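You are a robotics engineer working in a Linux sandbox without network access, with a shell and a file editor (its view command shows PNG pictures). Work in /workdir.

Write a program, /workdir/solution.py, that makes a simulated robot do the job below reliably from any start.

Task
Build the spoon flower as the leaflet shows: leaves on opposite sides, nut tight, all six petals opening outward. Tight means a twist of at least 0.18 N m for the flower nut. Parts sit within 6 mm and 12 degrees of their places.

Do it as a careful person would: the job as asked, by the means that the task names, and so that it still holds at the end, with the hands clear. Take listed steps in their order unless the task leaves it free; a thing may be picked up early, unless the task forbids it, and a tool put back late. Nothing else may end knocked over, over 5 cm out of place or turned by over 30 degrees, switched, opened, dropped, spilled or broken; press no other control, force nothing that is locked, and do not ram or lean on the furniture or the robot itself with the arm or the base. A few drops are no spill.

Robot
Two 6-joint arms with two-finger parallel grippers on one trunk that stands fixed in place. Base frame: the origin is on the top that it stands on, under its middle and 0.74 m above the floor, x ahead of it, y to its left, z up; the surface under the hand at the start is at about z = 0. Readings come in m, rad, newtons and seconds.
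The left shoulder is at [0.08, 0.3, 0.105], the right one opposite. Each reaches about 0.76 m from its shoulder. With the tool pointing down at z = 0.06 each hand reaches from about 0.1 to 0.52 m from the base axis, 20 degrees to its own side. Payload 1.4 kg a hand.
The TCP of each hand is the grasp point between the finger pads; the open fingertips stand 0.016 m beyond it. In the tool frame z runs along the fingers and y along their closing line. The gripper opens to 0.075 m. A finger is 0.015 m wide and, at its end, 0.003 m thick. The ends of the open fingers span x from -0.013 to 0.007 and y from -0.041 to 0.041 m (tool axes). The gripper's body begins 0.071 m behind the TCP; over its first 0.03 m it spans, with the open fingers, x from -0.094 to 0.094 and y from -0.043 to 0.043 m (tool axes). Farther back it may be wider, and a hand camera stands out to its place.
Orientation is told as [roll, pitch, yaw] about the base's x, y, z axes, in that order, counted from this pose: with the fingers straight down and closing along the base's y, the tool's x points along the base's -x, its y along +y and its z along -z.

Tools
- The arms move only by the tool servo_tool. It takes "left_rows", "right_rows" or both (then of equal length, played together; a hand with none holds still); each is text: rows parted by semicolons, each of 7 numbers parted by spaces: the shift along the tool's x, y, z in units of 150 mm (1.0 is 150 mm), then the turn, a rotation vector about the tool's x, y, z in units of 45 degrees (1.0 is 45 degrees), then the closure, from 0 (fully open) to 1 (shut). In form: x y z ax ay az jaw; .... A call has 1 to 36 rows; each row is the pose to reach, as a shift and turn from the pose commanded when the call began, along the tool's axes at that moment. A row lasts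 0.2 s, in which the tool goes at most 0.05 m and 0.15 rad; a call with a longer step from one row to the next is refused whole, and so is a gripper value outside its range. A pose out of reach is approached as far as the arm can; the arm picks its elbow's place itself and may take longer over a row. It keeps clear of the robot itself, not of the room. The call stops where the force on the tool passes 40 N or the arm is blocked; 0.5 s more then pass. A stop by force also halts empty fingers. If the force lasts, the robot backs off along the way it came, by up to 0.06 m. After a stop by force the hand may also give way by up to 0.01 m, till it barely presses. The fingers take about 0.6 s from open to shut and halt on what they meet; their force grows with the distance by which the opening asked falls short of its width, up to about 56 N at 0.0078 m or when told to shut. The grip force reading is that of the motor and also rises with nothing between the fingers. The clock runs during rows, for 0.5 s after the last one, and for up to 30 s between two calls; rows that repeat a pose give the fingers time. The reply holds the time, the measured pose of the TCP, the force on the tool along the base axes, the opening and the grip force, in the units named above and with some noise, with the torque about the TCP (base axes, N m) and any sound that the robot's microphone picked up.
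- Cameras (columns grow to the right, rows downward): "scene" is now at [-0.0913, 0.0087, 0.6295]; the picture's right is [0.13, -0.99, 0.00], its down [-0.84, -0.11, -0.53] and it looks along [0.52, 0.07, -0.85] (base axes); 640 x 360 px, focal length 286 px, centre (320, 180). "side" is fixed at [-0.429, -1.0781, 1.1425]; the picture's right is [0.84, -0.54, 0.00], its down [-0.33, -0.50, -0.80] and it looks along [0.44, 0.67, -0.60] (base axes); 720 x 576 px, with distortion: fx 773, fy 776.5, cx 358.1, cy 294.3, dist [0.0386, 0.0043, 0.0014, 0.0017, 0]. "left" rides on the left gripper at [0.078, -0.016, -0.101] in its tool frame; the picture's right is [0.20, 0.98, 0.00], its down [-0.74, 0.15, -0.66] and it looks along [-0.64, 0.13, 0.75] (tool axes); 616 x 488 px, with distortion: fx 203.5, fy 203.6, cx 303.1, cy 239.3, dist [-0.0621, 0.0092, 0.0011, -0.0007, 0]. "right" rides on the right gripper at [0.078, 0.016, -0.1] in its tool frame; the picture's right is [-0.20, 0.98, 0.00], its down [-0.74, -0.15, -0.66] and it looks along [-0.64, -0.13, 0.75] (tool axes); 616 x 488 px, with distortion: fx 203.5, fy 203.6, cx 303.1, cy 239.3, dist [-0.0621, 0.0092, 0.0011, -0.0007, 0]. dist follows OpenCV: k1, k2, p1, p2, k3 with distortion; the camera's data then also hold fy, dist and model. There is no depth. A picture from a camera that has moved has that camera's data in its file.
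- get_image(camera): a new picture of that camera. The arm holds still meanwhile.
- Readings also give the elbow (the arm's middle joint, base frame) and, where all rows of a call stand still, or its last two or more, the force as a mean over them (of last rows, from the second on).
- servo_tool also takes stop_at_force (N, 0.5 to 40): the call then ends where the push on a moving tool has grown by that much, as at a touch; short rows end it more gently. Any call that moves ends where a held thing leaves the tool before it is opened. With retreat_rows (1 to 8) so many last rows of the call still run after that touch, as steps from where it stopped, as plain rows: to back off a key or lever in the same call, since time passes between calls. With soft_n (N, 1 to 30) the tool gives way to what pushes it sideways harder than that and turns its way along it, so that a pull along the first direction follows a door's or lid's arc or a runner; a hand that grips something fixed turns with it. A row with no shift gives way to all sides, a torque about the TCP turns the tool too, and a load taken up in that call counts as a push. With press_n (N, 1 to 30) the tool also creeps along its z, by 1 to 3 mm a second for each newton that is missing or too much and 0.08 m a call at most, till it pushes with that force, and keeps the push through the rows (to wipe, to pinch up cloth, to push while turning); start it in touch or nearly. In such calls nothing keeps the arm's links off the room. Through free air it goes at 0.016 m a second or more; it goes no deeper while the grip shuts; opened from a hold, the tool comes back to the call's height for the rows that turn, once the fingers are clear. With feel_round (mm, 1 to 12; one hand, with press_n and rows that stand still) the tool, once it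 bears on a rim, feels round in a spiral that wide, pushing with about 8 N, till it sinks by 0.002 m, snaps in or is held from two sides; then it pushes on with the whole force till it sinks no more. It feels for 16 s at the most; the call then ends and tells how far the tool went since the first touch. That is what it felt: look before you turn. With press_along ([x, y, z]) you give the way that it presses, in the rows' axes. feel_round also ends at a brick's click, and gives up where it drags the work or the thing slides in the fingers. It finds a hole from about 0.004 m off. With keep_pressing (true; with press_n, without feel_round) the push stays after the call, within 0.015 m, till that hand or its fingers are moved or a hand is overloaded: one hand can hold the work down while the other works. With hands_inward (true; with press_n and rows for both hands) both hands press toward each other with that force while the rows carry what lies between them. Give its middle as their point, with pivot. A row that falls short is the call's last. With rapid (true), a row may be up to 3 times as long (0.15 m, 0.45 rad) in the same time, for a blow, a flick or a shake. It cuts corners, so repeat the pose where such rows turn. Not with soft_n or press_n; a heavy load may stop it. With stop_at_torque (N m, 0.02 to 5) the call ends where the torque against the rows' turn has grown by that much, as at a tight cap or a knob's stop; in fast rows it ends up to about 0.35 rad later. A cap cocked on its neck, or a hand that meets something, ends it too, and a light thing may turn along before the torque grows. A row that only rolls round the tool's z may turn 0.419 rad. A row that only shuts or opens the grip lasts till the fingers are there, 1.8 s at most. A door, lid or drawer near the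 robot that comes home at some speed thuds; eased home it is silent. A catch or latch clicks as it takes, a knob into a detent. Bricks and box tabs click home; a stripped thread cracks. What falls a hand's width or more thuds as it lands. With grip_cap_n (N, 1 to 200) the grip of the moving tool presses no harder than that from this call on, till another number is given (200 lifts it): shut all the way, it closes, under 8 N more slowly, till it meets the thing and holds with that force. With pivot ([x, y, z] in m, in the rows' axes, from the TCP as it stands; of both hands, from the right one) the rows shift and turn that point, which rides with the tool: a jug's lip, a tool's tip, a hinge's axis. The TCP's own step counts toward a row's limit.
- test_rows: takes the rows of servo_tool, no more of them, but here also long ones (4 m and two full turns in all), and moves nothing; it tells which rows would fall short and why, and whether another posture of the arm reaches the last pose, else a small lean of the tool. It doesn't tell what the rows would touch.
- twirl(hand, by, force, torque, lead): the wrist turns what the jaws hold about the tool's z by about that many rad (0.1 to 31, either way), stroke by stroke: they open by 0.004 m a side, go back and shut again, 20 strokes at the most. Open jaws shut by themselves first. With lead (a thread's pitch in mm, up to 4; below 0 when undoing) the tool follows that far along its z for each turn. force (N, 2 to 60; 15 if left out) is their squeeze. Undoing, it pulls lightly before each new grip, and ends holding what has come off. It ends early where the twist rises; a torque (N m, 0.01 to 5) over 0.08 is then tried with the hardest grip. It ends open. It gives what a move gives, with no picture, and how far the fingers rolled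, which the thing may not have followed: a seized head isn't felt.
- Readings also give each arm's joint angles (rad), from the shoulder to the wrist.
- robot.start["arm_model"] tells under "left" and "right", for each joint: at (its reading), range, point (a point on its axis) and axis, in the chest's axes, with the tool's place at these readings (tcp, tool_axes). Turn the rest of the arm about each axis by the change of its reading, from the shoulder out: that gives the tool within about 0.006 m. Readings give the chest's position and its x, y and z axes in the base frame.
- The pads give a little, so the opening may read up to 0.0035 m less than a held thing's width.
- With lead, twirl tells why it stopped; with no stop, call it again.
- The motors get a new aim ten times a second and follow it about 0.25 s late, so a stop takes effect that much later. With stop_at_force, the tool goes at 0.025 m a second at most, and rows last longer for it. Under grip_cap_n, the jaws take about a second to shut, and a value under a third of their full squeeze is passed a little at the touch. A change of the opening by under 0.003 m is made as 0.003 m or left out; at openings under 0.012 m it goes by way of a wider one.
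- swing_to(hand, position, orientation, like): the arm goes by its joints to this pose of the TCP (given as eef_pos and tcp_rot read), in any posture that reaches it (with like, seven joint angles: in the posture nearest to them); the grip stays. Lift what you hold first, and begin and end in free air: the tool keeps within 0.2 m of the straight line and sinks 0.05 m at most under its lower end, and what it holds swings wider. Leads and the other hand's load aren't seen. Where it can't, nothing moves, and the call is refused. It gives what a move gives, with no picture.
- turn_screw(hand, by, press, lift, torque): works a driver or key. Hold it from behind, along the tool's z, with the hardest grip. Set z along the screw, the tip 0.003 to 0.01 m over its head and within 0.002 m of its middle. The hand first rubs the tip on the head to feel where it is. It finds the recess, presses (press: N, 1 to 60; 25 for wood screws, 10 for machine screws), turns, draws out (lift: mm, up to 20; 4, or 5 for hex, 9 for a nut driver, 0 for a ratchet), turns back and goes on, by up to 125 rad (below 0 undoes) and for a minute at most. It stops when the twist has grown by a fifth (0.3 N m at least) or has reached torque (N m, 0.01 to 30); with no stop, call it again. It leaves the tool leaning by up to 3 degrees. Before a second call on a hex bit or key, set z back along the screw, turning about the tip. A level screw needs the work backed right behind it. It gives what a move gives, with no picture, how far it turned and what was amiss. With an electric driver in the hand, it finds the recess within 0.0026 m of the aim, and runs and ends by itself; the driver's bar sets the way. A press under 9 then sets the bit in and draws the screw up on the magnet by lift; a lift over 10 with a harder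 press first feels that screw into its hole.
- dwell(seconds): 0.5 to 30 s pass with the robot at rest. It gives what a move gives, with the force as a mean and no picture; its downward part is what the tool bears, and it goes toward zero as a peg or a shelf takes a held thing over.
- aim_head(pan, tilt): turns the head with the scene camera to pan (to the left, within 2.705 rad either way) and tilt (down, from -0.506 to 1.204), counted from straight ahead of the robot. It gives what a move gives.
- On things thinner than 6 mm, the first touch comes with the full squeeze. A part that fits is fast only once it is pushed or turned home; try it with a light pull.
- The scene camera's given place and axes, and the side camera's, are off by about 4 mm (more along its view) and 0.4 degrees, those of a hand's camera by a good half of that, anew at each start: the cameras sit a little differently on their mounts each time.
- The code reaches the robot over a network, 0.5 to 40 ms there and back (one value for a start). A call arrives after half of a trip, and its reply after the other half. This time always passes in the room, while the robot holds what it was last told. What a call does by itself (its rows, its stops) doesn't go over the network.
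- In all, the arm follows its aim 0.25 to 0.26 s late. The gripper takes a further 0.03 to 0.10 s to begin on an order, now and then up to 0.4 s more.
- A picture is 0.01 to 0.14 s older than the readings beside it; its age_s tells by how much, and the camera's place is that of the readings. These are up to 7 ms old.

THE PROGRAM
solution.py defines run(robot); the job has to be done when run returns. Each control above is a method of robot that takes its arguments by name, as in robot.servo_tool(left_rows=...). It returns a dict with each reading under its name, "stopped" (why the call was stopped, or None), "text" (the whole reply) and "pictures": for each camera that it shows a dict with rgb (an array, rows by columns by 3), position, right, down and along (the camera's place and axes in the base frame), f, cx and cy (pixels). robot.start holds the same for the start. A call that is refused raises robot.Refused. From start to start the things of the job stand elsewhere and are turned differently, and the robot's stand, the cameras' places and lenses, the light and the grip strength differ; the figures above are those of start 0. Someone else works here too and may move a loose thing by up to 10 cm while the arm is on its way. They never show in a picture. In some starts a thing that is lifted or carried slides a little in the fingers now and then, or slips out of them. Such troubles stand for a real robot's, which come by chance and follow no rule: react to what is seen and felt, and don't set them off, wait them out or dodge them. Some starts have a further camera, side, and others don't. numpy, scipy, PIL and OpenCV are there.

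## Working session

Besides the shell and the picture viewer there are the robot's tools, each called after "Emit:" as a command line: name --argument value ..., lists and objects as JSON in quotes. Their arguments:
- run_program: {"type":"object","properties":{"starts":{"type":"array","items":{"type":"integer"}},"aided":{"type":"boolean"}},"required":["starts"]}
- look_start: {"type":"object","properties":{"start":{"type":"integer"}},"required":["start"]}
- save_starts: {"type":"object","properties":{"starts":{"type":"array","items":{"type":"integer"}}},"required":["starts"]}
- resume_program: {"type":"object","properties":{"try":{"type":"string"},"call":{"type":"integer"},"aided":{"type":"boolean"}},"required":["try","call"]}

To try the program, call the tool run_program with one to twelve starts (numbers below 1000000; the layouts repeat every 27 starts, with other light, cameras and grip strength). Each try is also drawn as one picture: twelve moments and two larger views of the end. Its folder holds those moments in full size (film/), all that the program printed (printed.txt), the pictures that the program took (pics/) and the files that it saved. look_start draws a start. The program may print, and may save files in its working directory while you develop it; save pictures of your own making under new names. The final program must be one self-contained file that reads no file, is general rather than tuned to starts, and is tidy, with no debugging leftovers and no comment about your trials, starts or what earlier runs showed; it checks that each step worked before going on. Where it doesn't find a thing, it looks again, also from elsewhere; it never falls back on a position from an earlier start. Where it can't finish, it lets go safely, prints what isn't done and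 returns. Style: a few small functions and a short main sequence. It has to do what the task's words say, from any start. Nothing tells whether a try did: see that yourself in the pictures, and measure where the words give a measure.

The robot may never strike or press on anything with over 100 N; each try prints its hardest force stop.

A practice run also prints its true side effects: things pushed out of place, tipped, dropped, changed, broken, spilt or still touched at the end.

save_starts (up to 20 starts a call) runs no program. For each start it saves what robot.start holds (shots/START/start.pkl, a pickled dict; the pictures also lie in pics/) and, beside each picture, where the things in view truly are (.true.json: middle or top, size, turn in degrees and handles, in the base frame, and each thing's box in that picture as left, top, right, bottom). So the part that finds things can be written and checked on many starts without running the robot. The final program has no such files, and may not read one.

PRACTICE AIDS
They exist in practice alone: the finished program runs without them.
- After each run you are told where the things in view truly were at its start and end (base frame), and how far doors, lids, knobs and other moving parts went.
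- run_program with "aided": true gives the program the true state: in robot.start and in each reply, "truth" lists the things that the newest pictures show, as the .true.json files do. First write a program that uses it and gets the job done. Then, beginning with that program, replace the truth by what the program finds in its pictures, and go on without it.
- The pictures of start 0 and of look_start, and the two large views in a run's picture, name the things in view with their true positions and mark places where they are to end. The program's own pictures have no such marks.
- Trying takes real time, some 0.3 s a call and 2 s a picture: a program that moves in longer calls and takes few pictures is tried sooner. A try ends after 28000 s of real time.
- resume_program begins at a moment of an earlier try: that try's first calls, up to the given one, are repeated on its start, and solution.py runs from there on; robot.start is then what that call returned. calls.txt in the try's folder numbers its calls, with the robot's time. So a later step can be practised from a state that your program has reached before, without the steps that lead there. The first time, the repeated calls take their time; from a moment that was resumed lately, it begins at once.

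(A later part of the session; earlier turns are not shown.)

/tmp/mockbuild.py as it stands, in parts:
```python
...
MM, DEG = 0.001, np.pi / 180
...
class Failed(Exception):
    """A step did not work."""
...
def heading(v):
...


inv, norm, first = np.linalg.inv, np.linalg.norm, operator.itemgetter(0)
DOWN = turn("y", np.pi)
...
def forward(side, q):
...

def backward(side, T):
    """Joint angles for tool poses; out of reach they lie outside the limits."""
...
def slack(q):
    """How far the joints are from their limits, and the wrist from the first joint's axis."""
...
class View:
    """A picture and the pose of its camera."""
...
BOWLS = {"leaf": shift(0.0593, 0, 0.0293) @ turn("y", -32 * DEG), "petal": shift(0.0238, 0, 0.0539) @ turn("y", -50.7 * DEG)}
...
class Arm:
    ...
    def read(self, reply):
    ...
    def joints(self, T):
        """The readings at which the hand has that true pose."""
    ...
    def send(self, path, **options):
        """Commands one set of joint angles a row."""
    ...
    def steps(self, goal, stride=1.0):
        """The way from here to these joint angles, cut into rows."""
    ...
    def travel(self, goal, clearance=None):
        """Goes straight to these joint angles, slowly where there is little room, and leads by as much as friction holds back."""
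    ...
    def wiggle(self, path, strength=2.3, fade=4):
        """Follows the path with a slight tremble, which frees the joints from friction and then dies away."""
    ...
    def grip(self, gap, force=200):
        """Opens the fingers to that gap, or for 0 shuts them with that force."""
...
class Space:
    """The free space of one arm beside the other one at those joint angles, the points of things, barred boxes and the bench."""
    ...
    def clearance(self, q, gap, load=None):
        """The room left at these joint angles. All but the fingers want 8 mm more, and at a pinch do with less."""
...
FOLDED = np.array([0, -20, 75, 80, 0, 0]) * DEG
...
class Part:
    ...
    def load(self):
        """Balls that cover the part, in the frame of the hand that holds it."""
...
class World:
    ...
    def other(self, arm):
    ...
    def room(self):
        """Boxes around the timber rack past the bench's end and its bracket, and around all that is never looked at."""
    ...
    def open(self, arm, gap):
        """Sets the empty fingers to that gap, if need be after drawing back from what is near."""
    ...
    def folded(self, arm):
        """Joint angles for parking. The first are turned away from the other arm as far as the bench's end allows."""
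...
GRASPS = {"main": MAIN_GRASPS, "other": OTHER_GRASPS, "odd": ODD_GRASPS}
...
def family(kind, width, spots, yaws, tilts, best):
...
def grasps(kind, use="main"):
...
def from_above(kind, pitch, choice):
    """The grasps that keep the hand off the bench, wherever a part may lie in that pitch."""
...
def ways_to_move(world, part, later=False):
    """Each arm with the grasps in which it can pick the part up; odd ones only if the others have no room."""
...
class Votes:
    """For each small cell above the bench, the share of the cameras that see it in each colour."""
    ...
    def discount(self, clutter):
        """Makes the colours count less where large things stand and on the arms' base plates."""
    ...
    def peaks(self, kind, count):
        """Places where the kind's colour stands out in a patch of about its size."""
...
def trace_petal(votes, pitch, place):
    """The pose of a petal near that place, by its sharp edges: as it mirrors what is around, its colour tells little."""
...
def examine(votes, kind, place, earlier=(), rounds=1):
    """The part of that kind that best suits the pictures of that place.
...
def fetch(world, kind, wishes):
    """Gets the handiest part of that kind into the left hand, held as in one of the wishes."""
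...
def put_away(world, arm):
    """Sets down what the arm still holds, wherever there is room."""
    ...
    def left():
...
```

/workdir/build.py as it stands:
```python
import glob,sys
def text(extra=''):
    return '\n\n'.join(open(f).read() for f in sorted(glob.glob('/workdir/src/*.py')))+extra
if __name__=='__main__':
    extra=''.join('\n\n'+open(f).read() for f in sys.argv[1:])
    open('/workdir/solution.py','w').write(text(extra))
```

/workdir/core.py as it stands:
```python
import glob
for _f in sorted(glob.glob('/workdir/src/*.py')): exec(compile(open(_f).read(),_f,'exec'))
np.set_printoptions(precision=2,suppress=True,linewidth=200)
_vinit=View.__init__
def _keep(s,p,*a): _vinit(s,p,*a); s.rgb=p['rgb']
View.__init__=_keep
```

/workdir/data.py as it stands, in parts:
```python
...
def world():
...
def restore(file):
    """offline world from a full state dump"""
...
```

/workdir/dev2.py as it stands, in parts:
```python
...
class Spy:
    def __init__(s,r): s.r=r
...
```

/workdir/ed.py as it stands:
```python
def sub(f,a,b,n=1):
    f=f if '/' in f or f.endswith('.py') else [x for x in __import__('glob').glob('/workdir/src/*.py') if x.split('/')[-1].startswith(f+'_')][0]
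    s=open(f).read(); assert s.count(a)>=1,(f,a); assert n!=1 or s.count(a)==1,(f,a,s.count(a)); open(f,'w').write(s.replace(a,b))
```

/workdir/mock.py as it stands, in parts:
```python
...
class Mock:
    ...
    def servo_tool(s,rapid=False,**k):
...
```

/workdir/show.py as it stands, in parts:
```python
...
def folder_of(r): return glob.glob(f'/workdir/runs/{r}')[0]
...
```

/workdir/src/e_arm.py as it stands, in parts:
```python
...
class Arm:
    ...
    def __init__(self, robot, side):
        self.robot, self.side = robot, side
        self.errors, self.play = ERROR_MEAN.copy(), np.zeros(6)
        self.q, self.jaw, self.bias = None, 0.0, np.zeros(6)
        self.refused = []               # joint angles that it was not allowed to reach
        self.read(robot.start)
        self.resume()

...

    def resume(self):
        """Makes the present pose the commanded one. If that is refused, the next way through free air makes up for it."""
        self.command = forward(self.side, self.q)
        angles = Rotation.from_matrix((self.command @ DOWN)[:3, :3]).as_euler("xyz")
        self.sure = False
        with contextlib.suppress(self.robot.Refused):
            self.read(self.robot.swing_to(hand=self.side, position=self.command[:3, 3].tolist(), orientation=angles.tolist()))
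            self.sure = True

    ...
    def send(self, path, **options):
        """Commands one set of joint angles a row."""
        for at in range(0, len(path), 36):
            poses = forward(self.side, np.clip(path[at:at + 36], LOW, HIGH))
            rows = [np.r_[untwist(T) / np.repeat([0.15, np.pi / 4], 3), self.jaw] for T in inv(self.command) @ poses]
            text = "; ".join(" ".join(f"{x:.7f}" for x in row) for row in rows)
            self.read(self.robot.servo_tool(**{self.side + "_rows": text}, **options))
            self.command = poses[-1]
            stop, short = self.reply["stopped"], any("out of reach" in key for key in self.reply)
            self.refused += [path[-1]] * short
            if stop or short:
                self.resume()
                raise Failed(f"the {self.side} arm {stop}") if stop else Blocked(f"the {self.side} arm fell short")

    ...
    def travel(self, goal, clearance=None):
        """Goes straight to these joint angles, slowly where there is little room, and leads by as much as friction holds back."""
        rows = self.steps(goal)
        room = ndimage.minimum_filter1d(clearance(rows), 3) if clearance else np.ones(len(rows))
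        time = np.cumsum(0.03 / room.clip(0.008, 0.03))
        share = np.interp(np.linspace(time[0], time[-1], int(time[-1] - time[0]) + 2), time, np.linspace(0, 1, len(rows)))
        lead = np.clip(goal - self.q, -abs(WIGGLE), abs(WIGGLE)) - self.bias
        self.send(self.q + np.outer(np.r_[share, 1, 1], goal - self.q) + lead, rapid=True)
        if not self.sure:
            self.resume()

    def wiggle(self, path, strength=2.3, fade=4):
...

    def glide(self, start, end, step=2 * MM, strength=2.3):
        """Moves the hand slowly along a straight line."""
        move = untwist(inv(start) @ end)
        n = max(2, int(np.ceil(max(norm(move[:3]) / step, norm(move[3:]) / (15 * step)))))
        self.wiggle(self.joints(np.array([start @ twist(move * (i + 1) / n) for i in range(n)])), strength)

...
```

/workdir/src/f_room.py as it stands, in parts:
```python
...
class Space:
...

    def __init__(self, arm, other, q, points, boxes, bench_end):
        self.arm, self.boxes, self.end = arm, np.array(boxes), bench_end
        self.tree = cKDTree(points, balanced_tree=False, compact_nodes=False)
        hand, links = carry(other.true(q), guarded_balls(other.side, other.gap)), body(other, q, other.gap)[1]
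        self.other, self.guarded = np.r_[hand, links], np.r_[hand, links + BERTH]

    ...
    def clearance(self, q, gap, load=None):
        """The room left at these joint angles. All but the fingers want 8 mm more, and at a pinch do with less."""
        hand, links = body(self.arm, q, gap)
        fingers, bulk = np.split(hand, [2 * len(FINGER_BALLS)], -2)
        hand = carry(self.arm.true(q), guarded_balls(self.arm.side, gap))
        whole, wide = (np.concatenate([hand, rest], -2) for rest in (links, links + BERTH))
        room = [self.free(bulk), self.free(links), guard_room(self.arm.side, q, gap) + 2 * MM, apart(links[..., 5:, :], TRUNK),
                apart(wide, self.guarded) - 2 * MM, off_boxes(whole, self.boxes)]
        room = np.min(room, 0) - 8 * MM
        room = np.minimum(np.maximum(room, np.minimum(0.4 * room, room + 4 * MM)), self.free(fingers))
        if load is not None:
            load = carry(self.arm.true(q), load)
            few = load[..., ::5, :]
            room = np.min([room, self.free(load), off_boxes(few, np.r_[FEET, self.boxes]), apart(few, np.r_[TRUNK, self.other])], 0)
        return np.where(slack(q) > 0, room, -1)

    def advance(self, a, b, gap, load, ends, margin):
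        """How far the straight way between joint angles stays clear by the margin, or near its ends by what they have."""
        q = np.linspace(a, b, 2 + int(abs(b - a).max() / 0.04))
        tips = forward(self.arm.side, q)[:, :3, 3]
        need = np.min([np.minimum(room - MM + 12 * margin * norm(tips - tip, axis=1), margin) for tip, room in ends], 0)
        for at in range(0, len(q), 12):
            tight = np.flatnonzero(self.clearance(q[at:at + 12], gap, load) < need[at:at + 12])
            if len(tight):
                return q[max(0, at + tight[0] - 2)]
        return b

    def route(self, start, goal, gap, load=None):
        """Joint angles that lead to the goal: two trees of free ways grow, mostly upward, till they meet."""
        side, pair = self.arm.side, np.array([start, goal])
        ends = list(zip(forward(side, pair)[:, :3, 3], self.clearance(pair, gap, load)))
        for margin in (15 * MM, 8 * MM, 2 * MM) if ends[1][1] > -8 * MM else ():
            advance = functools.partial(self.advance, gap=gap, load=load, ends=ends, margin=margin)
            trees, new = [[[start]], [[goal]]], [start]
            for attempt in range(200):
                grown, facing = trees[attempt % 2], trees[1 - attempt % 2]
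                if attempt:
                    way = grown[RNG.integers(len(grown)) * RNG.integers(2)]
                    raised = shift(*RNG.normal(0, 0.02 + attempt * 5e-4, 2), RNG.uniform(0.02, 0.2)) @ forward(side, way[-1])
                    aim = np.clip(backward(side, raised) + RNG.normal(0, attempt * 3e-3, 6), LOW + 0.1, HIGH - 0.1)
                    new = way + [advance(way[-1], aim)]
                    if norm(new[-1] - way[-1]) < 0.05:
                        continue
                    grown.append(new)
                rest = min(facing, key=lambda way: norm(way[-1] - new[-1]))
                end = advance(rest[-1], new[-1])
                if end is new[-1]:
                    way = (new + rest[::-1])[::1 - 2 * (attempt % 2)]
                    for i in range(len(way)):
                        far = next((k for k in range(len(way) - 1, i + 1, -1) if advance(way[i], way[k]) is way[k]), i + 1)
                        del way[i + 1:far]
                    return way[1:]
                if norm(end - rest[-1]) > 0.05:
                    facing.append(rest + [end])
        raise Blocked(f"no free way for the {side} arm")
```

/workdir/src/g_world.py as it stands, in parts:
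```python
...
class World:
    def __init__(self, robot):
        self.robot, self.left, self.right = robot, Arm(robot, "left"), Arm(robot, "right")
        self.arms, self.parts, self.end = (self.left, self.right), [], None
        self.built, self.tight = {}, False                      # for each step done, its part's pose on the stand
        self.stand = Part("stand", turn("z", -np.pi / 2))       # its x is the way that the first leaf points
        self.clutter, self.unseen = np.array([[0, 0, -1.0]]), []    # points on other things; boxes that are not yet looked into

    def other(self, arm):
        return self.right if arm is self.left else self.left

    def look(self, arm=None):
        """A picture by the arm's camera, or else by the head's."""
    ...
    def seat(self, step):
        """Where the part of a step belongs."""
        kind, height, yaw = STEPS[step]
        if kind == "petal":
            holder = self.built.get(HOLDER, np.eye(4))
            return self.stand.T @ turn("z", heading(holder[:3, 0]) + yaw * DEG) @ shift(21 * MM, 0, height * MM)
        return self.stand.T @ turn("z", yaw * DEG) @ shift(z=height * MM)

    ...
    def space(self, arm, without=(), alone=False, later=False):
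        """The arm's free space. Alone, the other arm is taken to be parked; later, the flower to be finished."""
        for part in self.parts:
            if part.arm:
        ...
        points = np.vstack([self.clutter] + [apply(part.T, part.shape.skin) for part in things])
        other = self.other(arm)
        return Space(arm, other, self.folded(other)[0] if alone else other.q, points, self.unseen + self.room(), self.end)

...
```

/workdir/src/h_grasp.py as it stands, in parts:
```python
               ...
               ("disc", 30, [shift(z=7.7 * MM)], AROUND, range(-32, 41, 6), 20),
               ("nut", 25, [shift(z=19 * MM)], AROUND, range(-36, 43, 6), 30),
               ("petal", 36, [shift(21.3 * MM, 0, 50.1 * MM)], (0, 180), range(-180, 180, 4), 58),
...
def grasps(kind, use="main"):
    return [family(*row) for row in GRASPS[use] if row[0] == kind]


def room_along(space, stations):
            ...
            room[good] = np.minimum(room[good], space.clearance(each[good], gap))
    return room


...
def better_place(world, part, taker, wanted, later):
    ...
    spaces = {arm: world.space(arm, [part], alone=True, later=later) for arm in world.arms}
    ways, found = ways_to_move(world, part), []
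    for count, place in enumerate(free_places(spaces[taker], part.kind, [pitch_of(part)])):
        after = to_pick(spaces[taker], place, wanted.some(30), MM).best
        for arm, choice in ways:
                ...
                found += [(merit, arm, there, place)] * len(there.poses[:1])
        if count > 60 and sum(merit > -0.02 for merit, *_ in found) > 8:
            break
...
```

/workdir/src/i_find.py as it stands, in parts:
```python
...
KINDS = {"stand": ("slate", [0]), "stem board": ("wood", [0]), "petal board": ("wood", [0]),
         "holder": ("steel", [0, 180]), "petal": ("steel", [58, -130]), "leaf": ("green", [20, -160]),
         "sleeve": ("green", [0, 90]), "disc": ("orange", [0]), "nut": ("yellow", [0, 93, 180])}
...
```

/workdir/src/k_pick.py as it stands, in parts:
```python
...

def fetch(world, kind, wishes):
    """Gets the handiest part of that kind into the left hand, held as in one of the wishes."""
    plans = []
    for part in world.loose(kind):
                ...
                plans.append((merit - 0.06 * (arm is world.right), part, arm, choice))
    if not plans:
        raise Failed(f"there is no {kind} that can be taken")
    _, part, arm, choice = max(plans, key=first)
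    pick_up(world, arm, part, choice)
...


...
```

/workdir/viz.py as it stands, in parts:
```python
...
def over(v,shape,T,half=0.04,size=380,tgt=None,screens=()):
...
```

```bash
cd /workdir && sed -n 118,137p src/c_shapes.py; grep -n '"disc": (' old/src_v*/i_find.py | cut -c1-200; cat data.py | head -40; grep -n "def guess" -A28 src/i_find.py
```

```text
    return list(apply(turn("z", np.arange(6) * np.pi / 3), points))


BOWLS = {"leaf": shift(0.0593, 0, 0.0293) @ turn("y", -32 * DEG), "petal": shift(0.0238, 0, 0.0539) @ turn("y", -50.7 * DEG)}
PEGS = (-110, -55), (-110, 0), (-110, 55), (-50, 55), (20, 55), (100, -45), (100, 40)
SHAPES = {
    "stand": Shape([np.r_[drum(55, 0, 16, 48), ring(52, 20, 48)], hexagon(4.65, 20, 169), np.r_[drum(3.9, 169, 188), ring(3, 189)]]),
    "petal board": Shape([box((-135, 135), (-75, 75), (1.5, 9))]
                         + [box((x - 3, x + 3), (y - 5, y + 5), (10, 22.5)) for x in (-105, -15, 75) for y in (-40, 40)]),
    "stem board": Shape([box((-140, 140), (-85, 85), (1.5, 9))] + [box((x - 12, x + 12), (23, 31), (10, 19.5)) for x in (-50, 20)]
                        + [drum(3.5, 10, 22, 12) + [x, y, 0] for x, y in PEGS]),
    "sleeve": Shape([drum(8, 0, 36)], [ring(5.2, 36)]),
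    "leaf": Shape([hexagon(10.4, 0, 12), bar((9, 3.8), (33.5, 12.8), 6, 2), bowl(BOWLS["leaf"], 63.5, 35.7, 0.16)],
                  [ring(4.8, 12, 6, np.pi / 6)]),
    "holder": Shape([drum(26.8, 0, 4.4, 36), hexagon(12.5, 4, 18)] + six(box((17.8, 24.2), (-5.3, 5.3), (4.3, 18.3))),
                    [ring(4.8, 18, 6, np.pi / 6)]),
    "disc": Shape([drum(15, 0, 8, 36)], [ring(4.5, 8)]),
    "nut": Shape([drum(7.8, 0, 13), np.r_[drum(12.5, 14, 25), drum(11.5, 13, 26)]], [ring(4, 26)]),
    "petal": Shape([box((-1, 1), (-3.2, 3.2), (0, 24.8)), bar((0, 24.8), (7.3, 32.8), 6.2, 1.8), bowl(BOWLS["petal"], 57.7, 36.7, 0.14)]),
}
old/src_v10/i_find.py:10:         "sleeve": ("green", [0, 90]), "disc": ("orange", [0]), "nut": ("yellow", [0, 93, 180])}
old/src_v11/i_find.py:10:         "sleeve": ("green", [0, 90]), "disc": ("orange", [0]), "nut": ("yellow", [0, 93, 180])}
old/src_v11b/i_find.py:10:         "sleeve": ("green", [0, 90]), "disc": ("orange", [0]), "nut": ("yellow", [0, 93, 180])}
old/src_v12/i_find.py:10:         "sleeve": ("green", [0, 90]), "disc": ("orange", [0]), "nut": ("yellow", [0, 93, 180])}
old/src_v2/i_find.py:9:         "sleeve": ("green", [0, 90]), "disc": ("orange", [0]), "nut": ("yellow", [0, 93, 180])}
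old/src_v3/i_find.py:9:         "sleeve": ("green", [0, 90]), "disc": ("orange", [0]), "nut": ("yellow", [0, 93, 180])}
old/src_v4/i_find.py:9:         "sleeve": ("green", [0, 90]), "disc": ("orange", [0]), "nut": ("yellow", [0, 93, 180])}
old/src_v5/i_find.py:9:         "sleeve": ("green", [0, 90]), "disc": ("orange", [0]), "nut": ("yellow", [0, 93, 180])}
old/src_v6/i_find.py:9:         "sleeve": ("green", [0, 90]), "disc": ("orange", [0]), "nut": ("yellow", [0, 93, 180])}
old/src_v7/i_find.py:9:         "sleeve": ("green", [0, 90]), "disc": ("orange", [0]), "nut": ("yellow", [0, 93, 180])}
old/src_v8/i_find.py:9:         "sleeve": ("green", [0, 90]), "disc": ("orange", [0]), "nut": ("yellow", [0, 93, 180])}
old/src_v9/i_find.py:10:         "sleeve": ("green", [0, 90]), "disc": ("orange", [0]), "nut": ("yellow", [0, 93, 180])}
"""offline replay of survey records"""
from core import *
import pickle,glob,os,time
NAME={'stem sleeve':'sleeve','spoon leaf':'leaf','petal holder':'holder','centre disc':'disc','flower nut':'nut','spoon petal':'petal'}
def truth_pose(t):
    k=NAME[t['name']]; return k,shift(*t['centre'])@turn('z',t['yaw']*DEG)@turn('y',t['tilt']*DEG)@shift(*-SHAPES[k].middle)
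def world():
    w=World.__new__(World); w.robot=None; w.arms=[]
    for side in('left','right'):
        a=Arm.__new__(Arm); a.side=side; a.refused=[]; a.errors,a.play,a.gap,a.bias=ERROR_MEAN.copy(),np.zeros(6),0.075,np.zeros(6); a.q=FOLDED+[0.4 if side=='left' else -0.4,0,0,0,0,0]; w.arms.append(a)
    w.left,w.right=w.arms; w.parts=[]; w.stand=None; w.unseen=[]; w.clutter=np.array([[0,0,-1.]]); return w
def load(s,cal=True):
    f=sorted(glob.glob(f'/workdir/runs/*_start{s}/survey.pkl'))[-1]; rec,truth,end=pickle.load(open(f,'rb')); w=world(); w.end=end; V=[]
    for p,a,b in rec:
        arm=None
        if a: arm=getattr(w,a[0]); arm.play,arm.gap=a[1:]
        V.append(View(dict(p,rgb=cv2.imdecode(p['rgb'],1)),arm,b))
    w.scene=V.pop(0); w.ages=[p.get('age_s') for p,a,b in rec[1:]]
    return w,V,truth
def kind(t): return NAME.get(t['name'],t['name'].replace(' parts','').replace('flower ',''))
def calibrated(s):
    """cached: views calibrated on stand and boards"""
    w,V,truth=load(s); f=f'/tmp/cal{s}.pkl'
    if not os.path.exists(f):
        FLAT=np.array([0.03,0.03,1e-4,1e-4,1e-4,0.2]); Q=Votes(V,w.end); things=[]
        for k in('stand','stem board','petal board'):
            G=[guess(Q,k,0,p,0) for p in Q.peaks(k) if all(norm((p-t.middle)[:2])>0.1 for t in things)]; T,m=max(G,key=lambda g:g[1]); T[2,3]=0
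            p=Part(k,T); p.spread=FLAT; things.append(p)
        calibrate(w.arms,V,things,(50,40,30,24,18,12,8,6,4,3,2,2,1.5))
        pickle.dump(([a.errors for a in w.arms],[v.noise for v in V],[(p.kind,p.T) for p in things]),open(f,'wb'))
    E,N,P=pickle.load(open(f,'rb'))
    for a,e in zip(w.arms,E): a.errors=e
    for v,n in zip(V,N): v.noise=n; v.place()
    w.parts=[Part(*p) for p in P]; w.stand=w.parts[0]
    return w,V,truth
def ortho(V,P,far=0.5):
    S=[]
    for v in V:
        px=v.project(P); im=sample(v.rgb,px).astype(np.float16); im[~v.shows(px)|(norm(P-v.eye,axis=-1)>far)]=np.nan; S.append(im)
    S=np.sort(np.array(S),0); n=(S[...,:1]==S[...,:1]).sum(0); return np.nan_to_num(np.take_along_axis(S,(n//2)[None].clip(max=len(S)-1),0)[0])[...,::-1].astype(np.uint8)
128:def guess(votes, kind, pitch, place, yaw):
129-    """The pose near that place and yaw that best suits the votes, and how well it does."""
130-    lying, inside, _ = probes(kind, pitch)
131-    size = np.ptp(apply(lying, inside)[:, :2], axis=0).max()
132-    tries = RNG.uniform(-1, 1, (300, 4)) * [size / 5, size / 5, 8 * MM, np.pi / 2] + [*place[:2], 5 * MM, yaw]
133-    for scale in 0.7, 0.4, 0.2, 0.1, 0:
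134-        tries[:, 2] = tries[:, 2].clip(0, 11 * MM * (size < 0.1))
135-        T = shift(*tries[:, :3].T) @ turn("z", tries[:, 3]) @ lying
136-        merit = votes.suit(kind, pitch, T)
137-        order = np.argsort(-merit)
138-        tries = tries[order[:20]].repeat(8, 0) + RNG.normal(0, scale, (160, 4)) * [size / 12, size / 12, 8 * MM, 0.4]
139-    return T[order[0]], merit[order[0]]
140-
141-
142-def on_lines(views, edges, T):
143-    """How well these edges of a thing lie on lines in the pictures, for each of its poses."""
144-    points, total, count = apply(T, np.r_[edges[:, 0], edges[:, 0] + edges[:, 1] * MM]), 0, len(edges)
145-    for view in views:
146-        pixels, ahead = np.split(view.project(points), 2, 1)
147-        direction, shown = np.round(heading(ahead - pixels) * 8 / np.pi + 4).astype(int) % 8, view.shows(pixels)
148-        at = np.ravel_multi_index((direction, *np.moveaxis(np.round(pixels / 2).astype(int), -1, 0)[::-1]), view.lines.shape, "clip")
149-        total, count = total + (view.lines.take(at) * shown).sum(1), count + shown.sum(1)
150-    return total / count / 255
151-
152-
153-def trace_petal(votes, pitch, place):
154-    """The pose of a petal near that place, by its sharp edges: as it mirrors what is around, its colour tells little."""
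155-    def jolted(T, scale):
156-        jolts = shift(*RNG.normal(0, scale * 4 * MM, (3, len(T))))
```

```bash
cd /workdir && cat > e3.py <<'EOF'
from ed import *
sub('f','''        return np.where(slack(q) > 0, room, -1)
''','''        return room
''')
sub('f','''            tight = np.flatnonzero(self.clearance(q[at:at + 12], gap, load) < need[at:at + 12])
''','''            some = q[at:at + 12]
            tight = np.flatnonzero((self.clearance(some, gap, load) < need[at:at + 12]) | (slack(some) < min(0, slack(a)) - 0.005))
''')
sub('f','if ends[1][1] > -8 * MM else ():','if ends[1][1] > -8 * MM and slack(goal) > 0 else ():')
sub('e','''        self.robot, self.side = robot, side
''','''        self.robot, self.side, self.other = robot, side, None
''')
sub('e','''        self.q, self.jaw, self.bias = None, 0.0, np.zeros(6)
''','''        self.q, self.jaw = None, 0.0
''')
sub('e','''    def resume(self):
        """Makes the present pose the commanded one. If that is refused, the next way through free air makes up for it."""
        self.command = forward(self.side, self.q)
        angles = Rotation.from_matrix((self.command @ DOWN)[:3, :3]).as_euler("xyz")
        self.sure = False
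''','''    def halted(self, reply):
        """Takes the pose in that reply to be the commanded one, till the next way through free air makes sure of it."""
        self.read(reply)
        self.command, self.bias, self.sure = forward(self.side, self.q), np.zeros(6), False

    def resume(self):
        """Makes the present pose the commanded one."""
        self.halted(self.reply)
        angles = Rotation.from_matrix((self.command @ DOWN)[:3, :3]).as_euler("xyz")
''')
sub('e','''            if stop or short:
                self.resume()
''','''            if stop:
                self.other.halted(self.reply)
            if stop or short:
                self.resume()
''')
sub('e','''                break

    def glide''','''                break
        self.sure &= abs(self.bias).max() < 1.6 * DEG

    def glide''')
sub('e','''        if not self.sure:
            self.resume()
''','''        if not self.sure and room[-1] > 12 * MM:
            self.resume()
''')
sub('g','''        self.arms, self.parts, self.end = (self.left, self.right), [], None
''','''        self.left.other, self.right.other = self.right, self.left
        self.arms, self.parts, self.end = (self.left, self.right), [], None
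''')
sub('g','''    def other(self, arm):
        return self.right if arm is self.left else self.left

''','')
sub('g','''        other = self.other(arm)
        return Space(arm, other, self.folded(other)[0] if alone else other.q, points,''','''        return Space(arm, self.folded(arm.other)[0] if alone else arm.other.q, points,''')
sub('f','''    def __init__(self, arm, other, q, points, boxes, bench_end):
        self.arm, self.boxes, self.end = arm, np.array(boxes), bench_end
''','''    def __init__(self, arm, q, points, boxes, bench_end):
        self.arm, self.boxes, self.end, other = arm, np.array(boxes), bench_end, arm.other
''')
sub('h','range(-36, 43, 6), 30),','range(-36, 67, 6), 30),')
sub('h','''    return [family(*row) for row in GRASPS[use] if row[0] == kind]
''','''    choices = [family(*row) for row in GRASPS[use] if row[0] == kind]
    for choice in choices * (use == "odd"):         # the more askew, the sooner it twists in the grip
        choice.merit -= np.arccos(abs(choice.poses[:, 1, 1])) / DEG * 0.3 * MM
    return choices
''')
sub('h','''    ways, found = ways_to_move(world, part), []
''','''    ways, found = ways_to_move(world, part), []
    enough = min(0, max(choice.best for _, choice in ways)) - 0.02
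''')
sub('h','sum(merit > -0.02 for merit, *_ in found) > 8','sum(merit > enough for merit, *_ in found) > 8')
EOF
python3 e3.py; sed -i -E 's/(self|world)\.other\(arm\)/arm.other/g' src/*.py; grep -n "other(" src/*.py; grep -n "\.other\b" src/*.py | cut -c1-160; sed -i 's/w.left,w.right=w.arms; w.parts=\[\]/w.left,w.right=w.arms; w.left.other,w.right.other=w.right,w.left; w.parts=[]/' data.py; grep -n "def restore" -A10 data.py
```

```text
src/e_arm.py:11:        self.robot, self.side, self.other = robot, side, None
src/e_arm.py:72:                self.other.halted(self.reply)
src/f_room.py:83:        self.arm, self.boxes, self.end, other = arm, np.array(boxes), bench_end, arm.other
src/f_room.py:86:        self.other, self.guarded = np.r_[hand, links], np.r_[hand, links + BERTH]
src/f_room.py:106:            room = np.min([room, self.free(load), off_boxes(few, np.r_[FEET, self.boxes]), apart(few, np.r_[TRUNK, self.other])], 0)
src/g_world.py:36:        self.left.other, self.right.other = self.right, self.left
src/g_world.py:84:        return Space(arm, self.folded(arm.other)[0] if alone else arm.other.q, points, self.unseen + self.room(), self.end)
src/g_world.py:104:            self.park(arm.other)
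src/g_world.py:112:            self.park(arm.other)
src/g_world.py:133:        other, part = arm.other, self.held(arm.other)
src/j_survey.py:111:            if apart(np.c_[np.linspace(point, eye[i], 60), np.zeros(60)], space.other) > 3 * MM:
src/j_survey.py:126:                if apart(np.c_[np.linspace(point, (T @ arm.mount())[:3, 3], 30), np.full(30, size)], world.space(arm).other) < 0:
src/j_survey.py:127:                    world.park(arm.other)
60:def restore(file):
61-    """offline world from a full state dump"""
62-    S=pickle.load(open(file,'rb')) if isinstance(file,str) else file; w=world(); w.built={}; w.end=S['end']; w.tight=S['tight']; w.truth=S['truth']
63-    if S['clutter'] is not None: w.clutter=S['clutter']
64-    for a,*x in zip(w.arms,S['errors'],S['jaw'],S['bias'],S['play'],S['q'],S['gap']): a.errors,a.jaw,a.bias,a.play,a.q,a.gap=x
65-    for k,T,s,side,hold,width in S['parts']:
66-        p=Part(k,T,s); p.arm,p.hold,p.width=side and getattr(w,side),hold,width; w.parts.append(p)
67-    if w.parts: w.stand=w.parts[0]
68-    for k,T in S['built'].items(): w.record(k,w.stand.T@T)
69-    return w
```

```bash
cd /workdir && cat > x3.py <<'EOF'
def run(robot):
    w=World(robot); L,R=w.arms
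    for a in w.arms: a.travel(FOLDED+[0,20*DEG,0,-10*DEG,0,0])
    T=L.pose
    def probe(name):
        E=[]
        for _ in range(3):
            q=L.joints(T); L.bias=np.zeros(6); L.wiggle(L.steps(q,0.3)[1:],3.1,10); E.append((L.q-q)/DEG)
        print(name,np.mean(E,0).round(2))
        L.send([q+np.array([0.4,0.6,1,1,1,1])*DEG]*3); print('   lag',((L.q-backward('left',L.command))/DEG).round(2))
    probe('first'); probe('again')
    R.resume(); probe('after swing_to of right')
    R.grip(0.02); probe('after grip')
    q=R.q
    r=robot.servo_tool(right_rows='0 0 0 0 0 0.2 0.7; 0 0 0 0 0 0.4 0.7; 0 0 0 0 0 0.6 0.7; 0 0 0 0 0 0.8 0.7',stop_at_force=0.5); print(r['stopped'])
    probe('after stop of right')
    r=robot.servo_tool(right_rows='0 0 -0.1 0 0 0 0.7; 0 0 -0.2 0 0 0 0.7; 0 0 -0.3 0 0 0 0.7',stop_at_force=0.5); print(r['stopped'])
    L.halted(r); probe('after stop of right, halted')
    L.resume(); probe('resumed')
EOF
python3 build.py x3.py
```

```text
(no output)
```

Emit:
run_program --starts '[131]' --aided true

```text
start 131: the program ran to its end; ended at 80 s after 37 calls; force stops 0; side effects: none; picture: runs/059_start131/film.png
truly, at the start (base frame, m): stem sleeve middle [0.504, 0.181, 0.018], turned 0.0 degrees; stem sleeve middle [0.408, 0.177, 0.018], turned 167.0 degrees; stem sleeve middle [0.131, -0.164, 0.018], turned 34.0 degrees; spoon leaf middle [0.361, -0.224, 0.012], turned -173.0 degrees; spoon leaf middle [0.375, -0.094, 0.023], turned 62.0 degrees; petal holder middle [0.465, -0.002, 0.019], turned 115.0 degrees; centre disc middle [0.26, 0.159, 0.004], turned 58.0 degrees; spoon petal middle [0.517, 0.36, 0.004], turned -71.0 degrees; spoon petal middle [0.34, 0.337, 0.014], turned -173.0 degrees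; spoon petal middle [0.186, -0.021, 0.003], turned -169.0 degrees; spoon petal middle [0.142, 0.081, 0.003], turned -42.0 degrees; spoon petal middle [0.469, 0.109, 0.003], turned 131.0 degrees; spoon petal middle [0.217, 0.23, 0.01], turned -6.0 degrees; flower nut middle [0.177, -0.135, 0.013], turned 5.0 degrees; spool nut middle [0.38, -0.4, 0.098], turned -90.0 degrees; petal board middle [0.374, 0.289, 0.012], turned -91.0 degrees
truly, at the end (base frame, m): stem sleeve middle [0.504, 0.181, 0.018], turned 0.0 degrees; stem sleeve middle [0.408, 0.177, 0.018], turned 167.0 degrees; stem sleeve middle [0.131, -0.164, 0.018], turned 34.0 degrees; spoon leaf middle [0.361, -0.224, 0.012], turned -173.0 degrees; spoon leaf middle [0.375, -0.094, 0.023], turned 62.0 degrees; petal holder middle [0.465, -0.002, 0.019], turned 115.0 degrees; centre disc middle [0.26, 0.159, 0.004], turned 58.0 degrees; spoon petal middle [0.517, 0.36, 0.004], turned -71.0 degrees; spoon petal middle [0.34, 0.337, 0.014], turned -173.0 degrees; spoon petal middle [0.186, -0.021, 0.003], turned -169.0 degrees; spoon petal middle [0.142, 0.081, 0.003], turned -42.0 degrees; spoon petal middle [0.469, 0.109, 0.003], turned 131.0 degrees; spoon petal middle [0.217, 0.23, 0.01], turned -6.0 degrees; flower nut middle [0.177, -0.135, 0.013], turned 5.0 degrees; spool nut middle [0.38, -0.4, 0.098], turned -90.0 degrees; wire spool middle [0.38, -0.4, 0.068], turned -90.0 degrees
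first [ 0.07  0.15 -0.03  0.11  0.11  0.07]
   lag [-0.11 -0.36 -0.71 -0.76 -0.55 -0.54]
again [ 0.09  0.33 -0.02  0.22  0.24  0.09]
   lag [-0.12 -0.18 -0.75 -0.68 -0.64 -0.6 ]
after swing_to of right [0.11 0.4  0.14 0.15 0.27 0.2 ]
   lag [-0.05 -0.1  -1.   -0.61 -0.45 -0.4 ]
after grip [ 0.04  0.41 -0.01  0.16  0.22  0.14]
   lag [-0.1  -0.14 -1.04 -0.65 -0.6  -0.54]
stopped in row 3 (right hand): the force on the tool changed by as much as was asked; the commanded pose now lies on the row's line, as far along as the tool got
after stop of right [ 0.    0.29 -0.79 -0.44 -0.47 -0.39]
   lag [-0.24 -0.35 -1.85 -1.36 -1.18 -1.12]
stopped in row 1 (right hand): the force on the tool changed by as much as was asked; the commanded pose now lies on the row's line, as far along as the tool got
after stop of right, halted [0.1  0.3  0.07 0.07 0.22 0.09]
   lag [-0.06 -0.29 -0.53 -0.84 -0.46 -0.5 ]
resumed [0.14 0.3  0.16 0.11 0.27 0.22]
   lag [-0.12 -0.33 -0.75 -0.87 -0.61 -0.56]
```

```bash
cd /workdir && cat > e4.py <<'EOF'
from ed import *
sub('k','''def fetch(world, kind, wishes):
    """Gets the handiest part of that kind into the left hand, held as in one of the wishes."""
''','''def fetch(world, kind, wishes, may_turn=True):
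    """Gets the handiest part of that kind into the left hand, held as in one of the wishes. If need be, it is first turned over."""
''')
sub('k','''    if not plans:
        raise Failed(f"there is no {kind} that can be taken")
''','''    if not plans and may_turn:
        fetch(world, kind, [from_above(kind, KINDS[kind][1][0], choice) for choice in grasps(kind)], False)
        put_away(world, world.left)
        return fetch(world, kind, wishes, False)
    if not plans:
        raise Failed(f"there is no {kind} that can be taken")
''')
EOF
python3 e4.py; awk '{c=substr($2,2)+0} c<=240' runs/058_start112/log.txt | cut -c1-150 | grep -vE "near petal|closer"; python3 - <<'EOF'
import pickle
for t in pickle.load(open('/workdir/runs/058_start112/survey0.pkl','rb'))['truth']:
    if 'leaf' in t['name']: print(t)
EOF
grep -n "class Votes" -A78 src/i_find.py
```

```text
   85 c85 v26    tour 23 78
  199 c85 v26    fixtures 114
  304 c117 v37    tour 11 50
  456 c124 v39      near holder 0.61 err 2
  456 c124 v39    found holder 8 [0.61] 94
  621 c130 v41    found petal 18 [0.7  0.69 0.69 0.65 0.65 0.64] 164
  703 c138 v43      near leaf 0.41 err 17
  703 c138 v43    found leaf 10 [0.81] 81
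  738 c138 v43    found sleeve 12 [0.75 0.73 0.73] 35
  744 c138 v43    found disc 8 [0.77] 6
  767 c138 v43    found nut 8 [0.77] 22
  825 c176 v54    tour 11 58
  861 c182 v56      near leaf 0.42 err 19
  861 c182 v56    found leaf 11 [0.81] 20
  897 c215 v67    tour 11 36
  944 c222 v69      near leaf 0.36 err 5
  944 c222 v69    found leaf 10 [0.81] 24
  988 c236 v73 SURVEY stand [357.52 295.45   0.27] yaw -89 ho61/1/0 pe70/1/0 pe69/1/0 pe69/1/0 pe65/0/0 pe65/1/-1 pe64/2/0 le81/1/-0 sl75/1/0 sl73/1/0
  988 c236 v73 MISSING leaf 1
  992 c236 v73 MOUNT 0 sleeve
  994 c236 v73   take left sleeve [395.2   -6.19  18.26] tilt 45 rel 45 merit 11.6
{'name': 'spoon leaf', 'centre': [0.126, 0.098, 0.012], 'size': [0.095, 0.036, 0.046], 'yaw': -110.0, 'tilt': 20, 'foot_top_z': [-0.026, 0.05], 'n': 72}
{'name': 'spoon leaf', 'centre': [0.472, 0.174, 0.032], 'size': [0.095, 0.036, 0.046], 'yaw': -24.0, 'tilt': 2, 'foot_top_z': [0.007, 0.057], 'n': 72}
{'name': 'flower leaflet', 'centre': [0.639, 0.295, 0.133], 'size': [0.42, 0.193, 0.265], 'yaw': -90.0, 'tilt': 0, 'foot_top_z': [0.0, 0.265], 'n': 71}
52:class Votes:
53-    """For each small cell above the bench, the share of the cameras that see it in each colour."""
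54-
55-    def __init__(self, views, end):
56-        self.cells = grid((-0.05, 0.7), (end - MAPPED, end + 0.03), (0, 0.06), PITCH).astype(np.float32)
57-        self.share = np.zeros((len(COLOURS),) + self.cells.shape[:-1], np.float32)
58-        self.weight, self.views = np.full_like(self.share[0], 10), []
59-        self.likely, self.checked = np.ones_like(self.weight[..., :1]), []
60-        cells = self.cells[30:180:3, 50:-10:3, 0]
61-        self.bench = {arm: bench_tone([view for view in views if view.arm is arm], cells) for arm in {v.arm for v in views}}
62-        for view in views:
63-            self.add(view)
64-
65-    def add(self, view):
66-        self.views.append(view)
67-        view.colours = colours(tones(view) - self.bench[view.arm], int(view.f[0] * 0.06 / view.eye[2]))
68-        lines = np.float32([cv2.pyrDown(cv2.GaussianBlur(each, (0, 0), 1.5)) for each in edge_maps(view)])
69-        view.lines = np.int8((lines - lines.mean(0)).clip(max=127))
70-        for row, cells in enumerate(self.cells.reshape(len(self.cells), -1, 3)):
71-            seen, weight = (each.reshape(self.weight.shape[1:]) for each in vote(view, cells, view.colours))
72-            weight *= seen < len(COLOURS)
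73-            self.weight[row] += weight
74-            self.share[:, row] += (np.equal.outer(range(len(COLOURS)), seen) - self.share[:, row]) * (weight / self.weight[row])
75-
76-    def bench_end(self):
77-        """The y at which the bench's colour gives out."""
78-        bare = np.median(self.share[0, 50:190, -25:, 0], 0)
79-        return self.cells[0, -25:, 0, 1][np.gradient(bare).argmin()]
80-
81-    def discount(self, clutter):
82-        """Makes the colours count less where large things stand and on the arms' base plates."""
83-        spots = self.cells[..., :1, :2]
84-        plates = [(abs(spots - shoulder[:2]) < [0.04, 0.105]).all(-1) for shoulder in SHOULDER.values()]
85-        tall = cKDTree(clutter[clutter[:, 2] > 0.04, :2]).query(spots)[0] < 5 * MM
86-        self.likely[plates[0] | plates[1] | ndimage.binary_opening(tall, np.ones((13, 13, 1)))] = 0.25
87-
88-    def at(self, colour, points):
89-        index = np.moveaxis((points - self.cells[0, 0, 0]) / PITCH, -1, 0)
90-        return ndimage.map_coordinates(self.share[list(COLOURS).index(colour)], index, order=1, mode="nearest")
91-
92-    def suit(self, kind, pitch, T, count=150):
93-        """How much more of its colour there is inside than around a thing in each of these poses."""
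94-        inside, outside = (self.at(KINDS[kind][0], apply(T, points[:count])) for points in probes(kind, pitch)[1:])
95-        return (inside - outside).mean(-1)
96-
97-    def peaks(self, kind, count):
98-        """Places where the kind's colour stands out in a patch of about its size."""
99-        size = np.sort(np.ptp(SHAPES[kind].points, axis=0))[0 if kind == "stand" else 1] / PITCH / 3.5
100-        share = self.share[list(COLOURS).index(KINDS[kind][0]), ..., :6 if kind in FIXTURES else None] * self.likely
101-        patch = ndimage.gaussian_filter(share, (size, size, 1)) - ndimage.gaussian_filter(share, (2 * size, 2 * size, 1))
102-        top = patch.max(2)
103-        i, j = np.nonzero((top == ndimage.maximum_filter(top, int(2 * size) + 1)) & (top > 0.025))
104-        return self.cells[i, j, patch[i, j].argmax(1)][np.argsort(-top[i, j])[:count]].astype(float)
105-
106-    def tiles(self):
107-        """Places all over the bench, wherever there is a trace of steel."""
108-        used = (ndimage.uniform_filter(self.share[STEEL, :, :, 3], 9) > 0.1) & (self.likely[..., 0] == 1)
109-        some = np.s_[RNG.integers(12)::12, RNG.integers(12)::12]
110-        return self.cells[:, :, 3][some][used[some]].astype(float)
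111-
112-    def nearest(self, point):
113-        return sorted((v for v in self.views if v.shows(v.project(point))), key=lambda v: norm(v.eye - point))[:8]
114-
115-
116-@functools.cache
117-def probes(kind, pitch):
118-    """The pose of a thing that lies at the origin in that pitch, its points just inside its outline and others just outside."""
119-    lying = np.eye(4) if kind in FIXTURES else resting(kind, pitch)
120-    skin = apply(lying, SHAPES[kind].skin)
121-    skin = skin[skin[:, 2] < (0.021 if kind == "stand" else 1)]
122-    width, seen = np.ptp(skin[:, 1]), skin[RNG.integers(len(skin), size=9000)]
123-    step = unit(RNG.normal(size=seen.shape) * [1, 1, 0]) * RNG.uniform(6 * MM, 6 * MM + width / 5, (len(seen), 1))
124-    outside = cKDTree(skin[:, :2]).query((seen + step)[:, :2])[0] > 4 * MM
125-    return lying, *(apply(inv(lying), points[outside][:150]) for points in (seen, seen + step))
126-
127-
128-def guess(votes, kind, pitch, place, yaw):
129-    """The pose near that place and yaw that best suits the votes, and how well it does."""
130-    lying, inside, _ = probes(kind, pitch)
```

```bash
cd /workdir && sed -n 41,60p data.py; cat > t65.py <<'EOF'
from show import *
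f=folder_of('058_start112'); w=restore(f+'/survey0.pkl'); V=[]
for n in range(3,43):
    p,a,b,e,S=pickle.load(open(f'{f}/view{n}.pkl','rb')); arm=getattr(w,a[0]); arm.play,arm.gap=a[1:]; V.append(View(dict(p,rgb=cv2.imdecode(p['rgb'],1)),arm,b))
votes=Votes(V[:34],w.end); votes.discount(w.clutter)
place=min(votes.peaks('leaf',10),key=lambda p:norm(p-[.47,.174,.03])); print(place)
for pitches in [20,-160],[20,-160,0]:
    KINDS['leaf']=('green',pitches)
    for _ in range(4):
        t=time.time(); p=examine(votes,'leaf',place); print(pitches,round(p.score,2),(p.middle/MM).round(),round(np.arccos(p.T[2,2])/DEG),round(heading(p.T[:3,0])/DEG),round(time.time()-t,1))
EOF
OMP_NUM_THREADS=1 timeout 400 python3 t65.py
```

```text
def run(folder,state='survey0',upto=999):
    """world (from a state dump) and views of a run folder"""
    folder=glob.glob(f'/workdir/runs/{folder}*')[0] if not os.path.isdir(f'/workdir/runs/{folder}') else f'/workdir/runs/{folder}'
    w=world(); V=[]; w.built=[]; S=None
    if os.path.exists(f'{folder}/{state}.pkl'):
        S=pickle.load(open(f'{folder}/{state}.pkl','rb')); w.end=S['end']; w.clutter=S['clutter']; w.built=S['built']; w.truth=S['truth']
        w.parts=[Part(k,T,s) for k,T,s,*_ in S['parts']]; w.stand=w.parts[0]
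        for a,e in zip(w.arms,S['errors']): a.errors=e
    for n in range(upto):
        f=f'{folder}/view{n}.pkl'
        if not os.path.exists(f): break
        V.append(view(w,f,S is None)); V[-1].n=n
    return w,V
def view(w,f,own=False):
    p,a,b,e=pickle.load(open(f,'rb'))[:4]; arm=None
    if a:
        arm=getattr(w,a[0]); arm.play,arm.gap=a[1:]
        if own: arm.errors=e
    return View(dict(p,rgb=cv2.imdecode(p['rgb'],1)),arm,b)
def restore(file):
[0.49 0.17 0.03]
[20, -160] 0.71 [470. 175.  32.] 2 -23 1.3
[20, -160] 0.62 [471. 175.  30.] 2 -23 1.3
[20, -160] 0.71 [470. 175.  32.] 2 -24 1.3
[20, -160] 0.67 [470. 175.  31.] 2 -23 1.4
[20, -160, 0] 0.74 [469. 174.  33.] 2 -24 1.6
[20, -160, 0] 0.74 [469. 174.  33.] 2 -24 1.7
[20, -160, 0] 0.74 [469. 174.  33.] 2 -24 1.6
[20, -160, 0] 0.74 [469. 174.  33.] 2 -24 1.7
```

```bash
cd /workdir && cat > e5.py <<'EOF'
from ed import *
sub('i','''    if kind == "petal":
        guesses, reaches = [trace_petal(votes, pitch, place) for pitch in pitches + [0]], (5,)     # it may lean on something
''','''    pitches = pitches + [0] * (kind in BOWLS)       # it may lean on something
    if kind == "petal":
        guesses, reaches = [trace_petal(votes, pitch, place) for pitch in pitches], (5,)
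''')
EOF
python3 e5.py; cat > t65.py <<'EOF'
from show import *
f=folder_of('058_start112'); w=restore(f+'/survey0.pkl'); V=[]
for n in range(3,43):
    p,a,b,e,S=pickle.load(open(f'{f}/view{n}.pkl','rb')); arm=getattr(w,a[0]); arm.play,arm.gap=a[1:]; V.append(View(dict(p,rgb=cv2.imdecode(p['rgb'],1)),arm,b))
for label,E in ('final',[a.errors for a in w.arms]),('then',S['errors']):
  for a,e in zip(w.arms,E): a.errors=e
  for v in V: v.place()
  votes=Votes(V,w.end); votes.discount(w.clutter)
  place=min(votes.peaks('leaf',10),key=lambda p:norm(p-[.47,.174,.03])); print(label,place)
  for _ in range(4):
        t=time.time(); p=examine(votes,'leaf',place); print(round(p.score,2),(p.middle/MM).round(),round(np.arccos(p.T[2,2])/DEG),round(heading(p.T[:3,0])/DEG),round(time.time()-t,1))
EOF
OMP_NUM_THREADS=1 timeout 400 python3 t65.py
```

```text
final [0.49 0.17 0.03]
0.72 [469. 175.  32.] 2 -24 1.7
0.72 [469. 175.  32.] 2 -24 1.7
0.72 [469. 175.  32.] 2 -24 1.5
0.73 [469. 175.  32.] 2 -24 1.6
then [0.49 0.17 0.03]
0.72 [469. 174.  33.] 3 -23 1.6
0.72 [469. 174.  33.] 3 -23 1.7
0.72 [469. 174.  33.] 3 -23 1.6
0.72 [469. 174.  33.] 3 -23 1.6
```

```bash
cd /workdir && python3 stats.py '058*' petal | tail -50 | cut -c1-170; for r in runs/058_*; do grep -h "firm" $r/log.txt | cut -c1-60 | awk '{printf "%s/%s ", $5,$6}'; echo; done
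```

```text
start111 8:Hg6e1m5p1=163 9:Hg6e1m4p1=195 10:g34e1m4p2=123 11:Rg?e0m0p0=- 11:Hg6e1m4p1=231 12:RRg?e0m0p0=- 12:g?e0m0p0=- 12:g?e0m0p0=-
start112 8:RHg6e1m3p1=171 9:g34e1m6p2=132 10:RHg6e1m4p1=214 11:Rg?e0m0p0=- 11:Rg34e1m4p2=229 12:Rg?e0m0p0=- 12:RHg6e1m3p1=178 13:Rg?e0m0p0=-
start118 8:RHg6e1m3p1=207 9:g34e1m8p3=219 10:g34e1m3p1=132 11:RHg6e1m3p1=264 12:Rg34e1m3p1=197 13:RHg6e1m5p4=207
start120 8:g34e1m4p3=164 9:RHg6e1m6p2=275 10:RHg34e1m4p1=207 11:Rg?e0m0p0=- 11:g34e1m5p2=183 12:RHg6e1m5p1=310 13:Rg?e0m0p0=- 13:RHg5e1m3p1=215
start123 8:g34e1m3p2=148 9:g34e1m6p3=-
start124 8:g34e1m5p2=177 9:Hg6e1m8p5=264 10:RHg34e1m4p2=207 11:Rg34e1m3p1=165 12:RHg5e1m4p1=220 13:Rg?e0m0p0=- 13:Hg6e1m4p1=216
start126 8:Hg6e1m3p1=163 9:g34e1m4p2=123 10:Hg6e1m3p1=147 11:g34e1m4p2=154 12:RHg6e1m4p1=249 13:Rg?e0m0p0=- 13:RHg6e1m7p2=260
start131 
start134 8:g34e1m4p2=124 9:Hg6e1m4p4=170 10:RHg34e1m6p1=238 11:Rg34e1m7p3=195 12:RHg6e1m3p1=174 13:Rg?e0m0p0=- 13:Hg6e1m3p1=192
0/True 1/True 2/True 3/True 4/True 5/True 6/True 7/True 30/0.269 7/True 5/True 8/True 9/True 10/True 11/True 
0/True 1/True 2/True 3/True 4/True 5/True 6/True 7/True 30/0.307 7/True 5/True 8/True 9/True 10/True 11/True 12/True 
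0/True 1/True 2/True 3/True 4/True 5/True 6/True 7/True 30/0.278 7/True 5/True 8/True 9/True 10/True 11/True 12/True 13/True 8/True 9/True 10/True 11/True 12/True 
0/True 1/True 2/True 3/True 4/True 5/True 6/True 7/True 30/0.286 7/True 5/True 8/True 9/True 10/True 11/True 12/True 13/True 8/True 9/True 10/True 11/True 12/True 
0/True 1/True 2/True 3/True 4/True 5/True 6/True 7/True 30/0.294 7/True 5/True 8/True 9/False 
0/True 1/True 2/True 3/True 4/True 5/True 6/True 7/True 30/0.254 7/True 5/True 8/True 9/True 10/True 11/True 12/True 13/True 8/True 9/True 10/True 11/True 12/True 
0/True 1/True 2/True 3/True 4/True 5/True 6/True 7/True 30/0.267 7/True 5/True 8/True 9/True 10/True 11/True 12/True 13/True 8/True 9/True 10/True 11/True 12/True 
0/True 1/True 2/True 3/True 4/True 5/True 6/True 
0/True 1/True 2/True 3/True 4/True 5/True 6/True 7/True 30/0.277 7/True 5/True 8/True 9/True 10/True 11/True 12/True 13/True 8/True 9/True 10/True 11/True 12/True 
```

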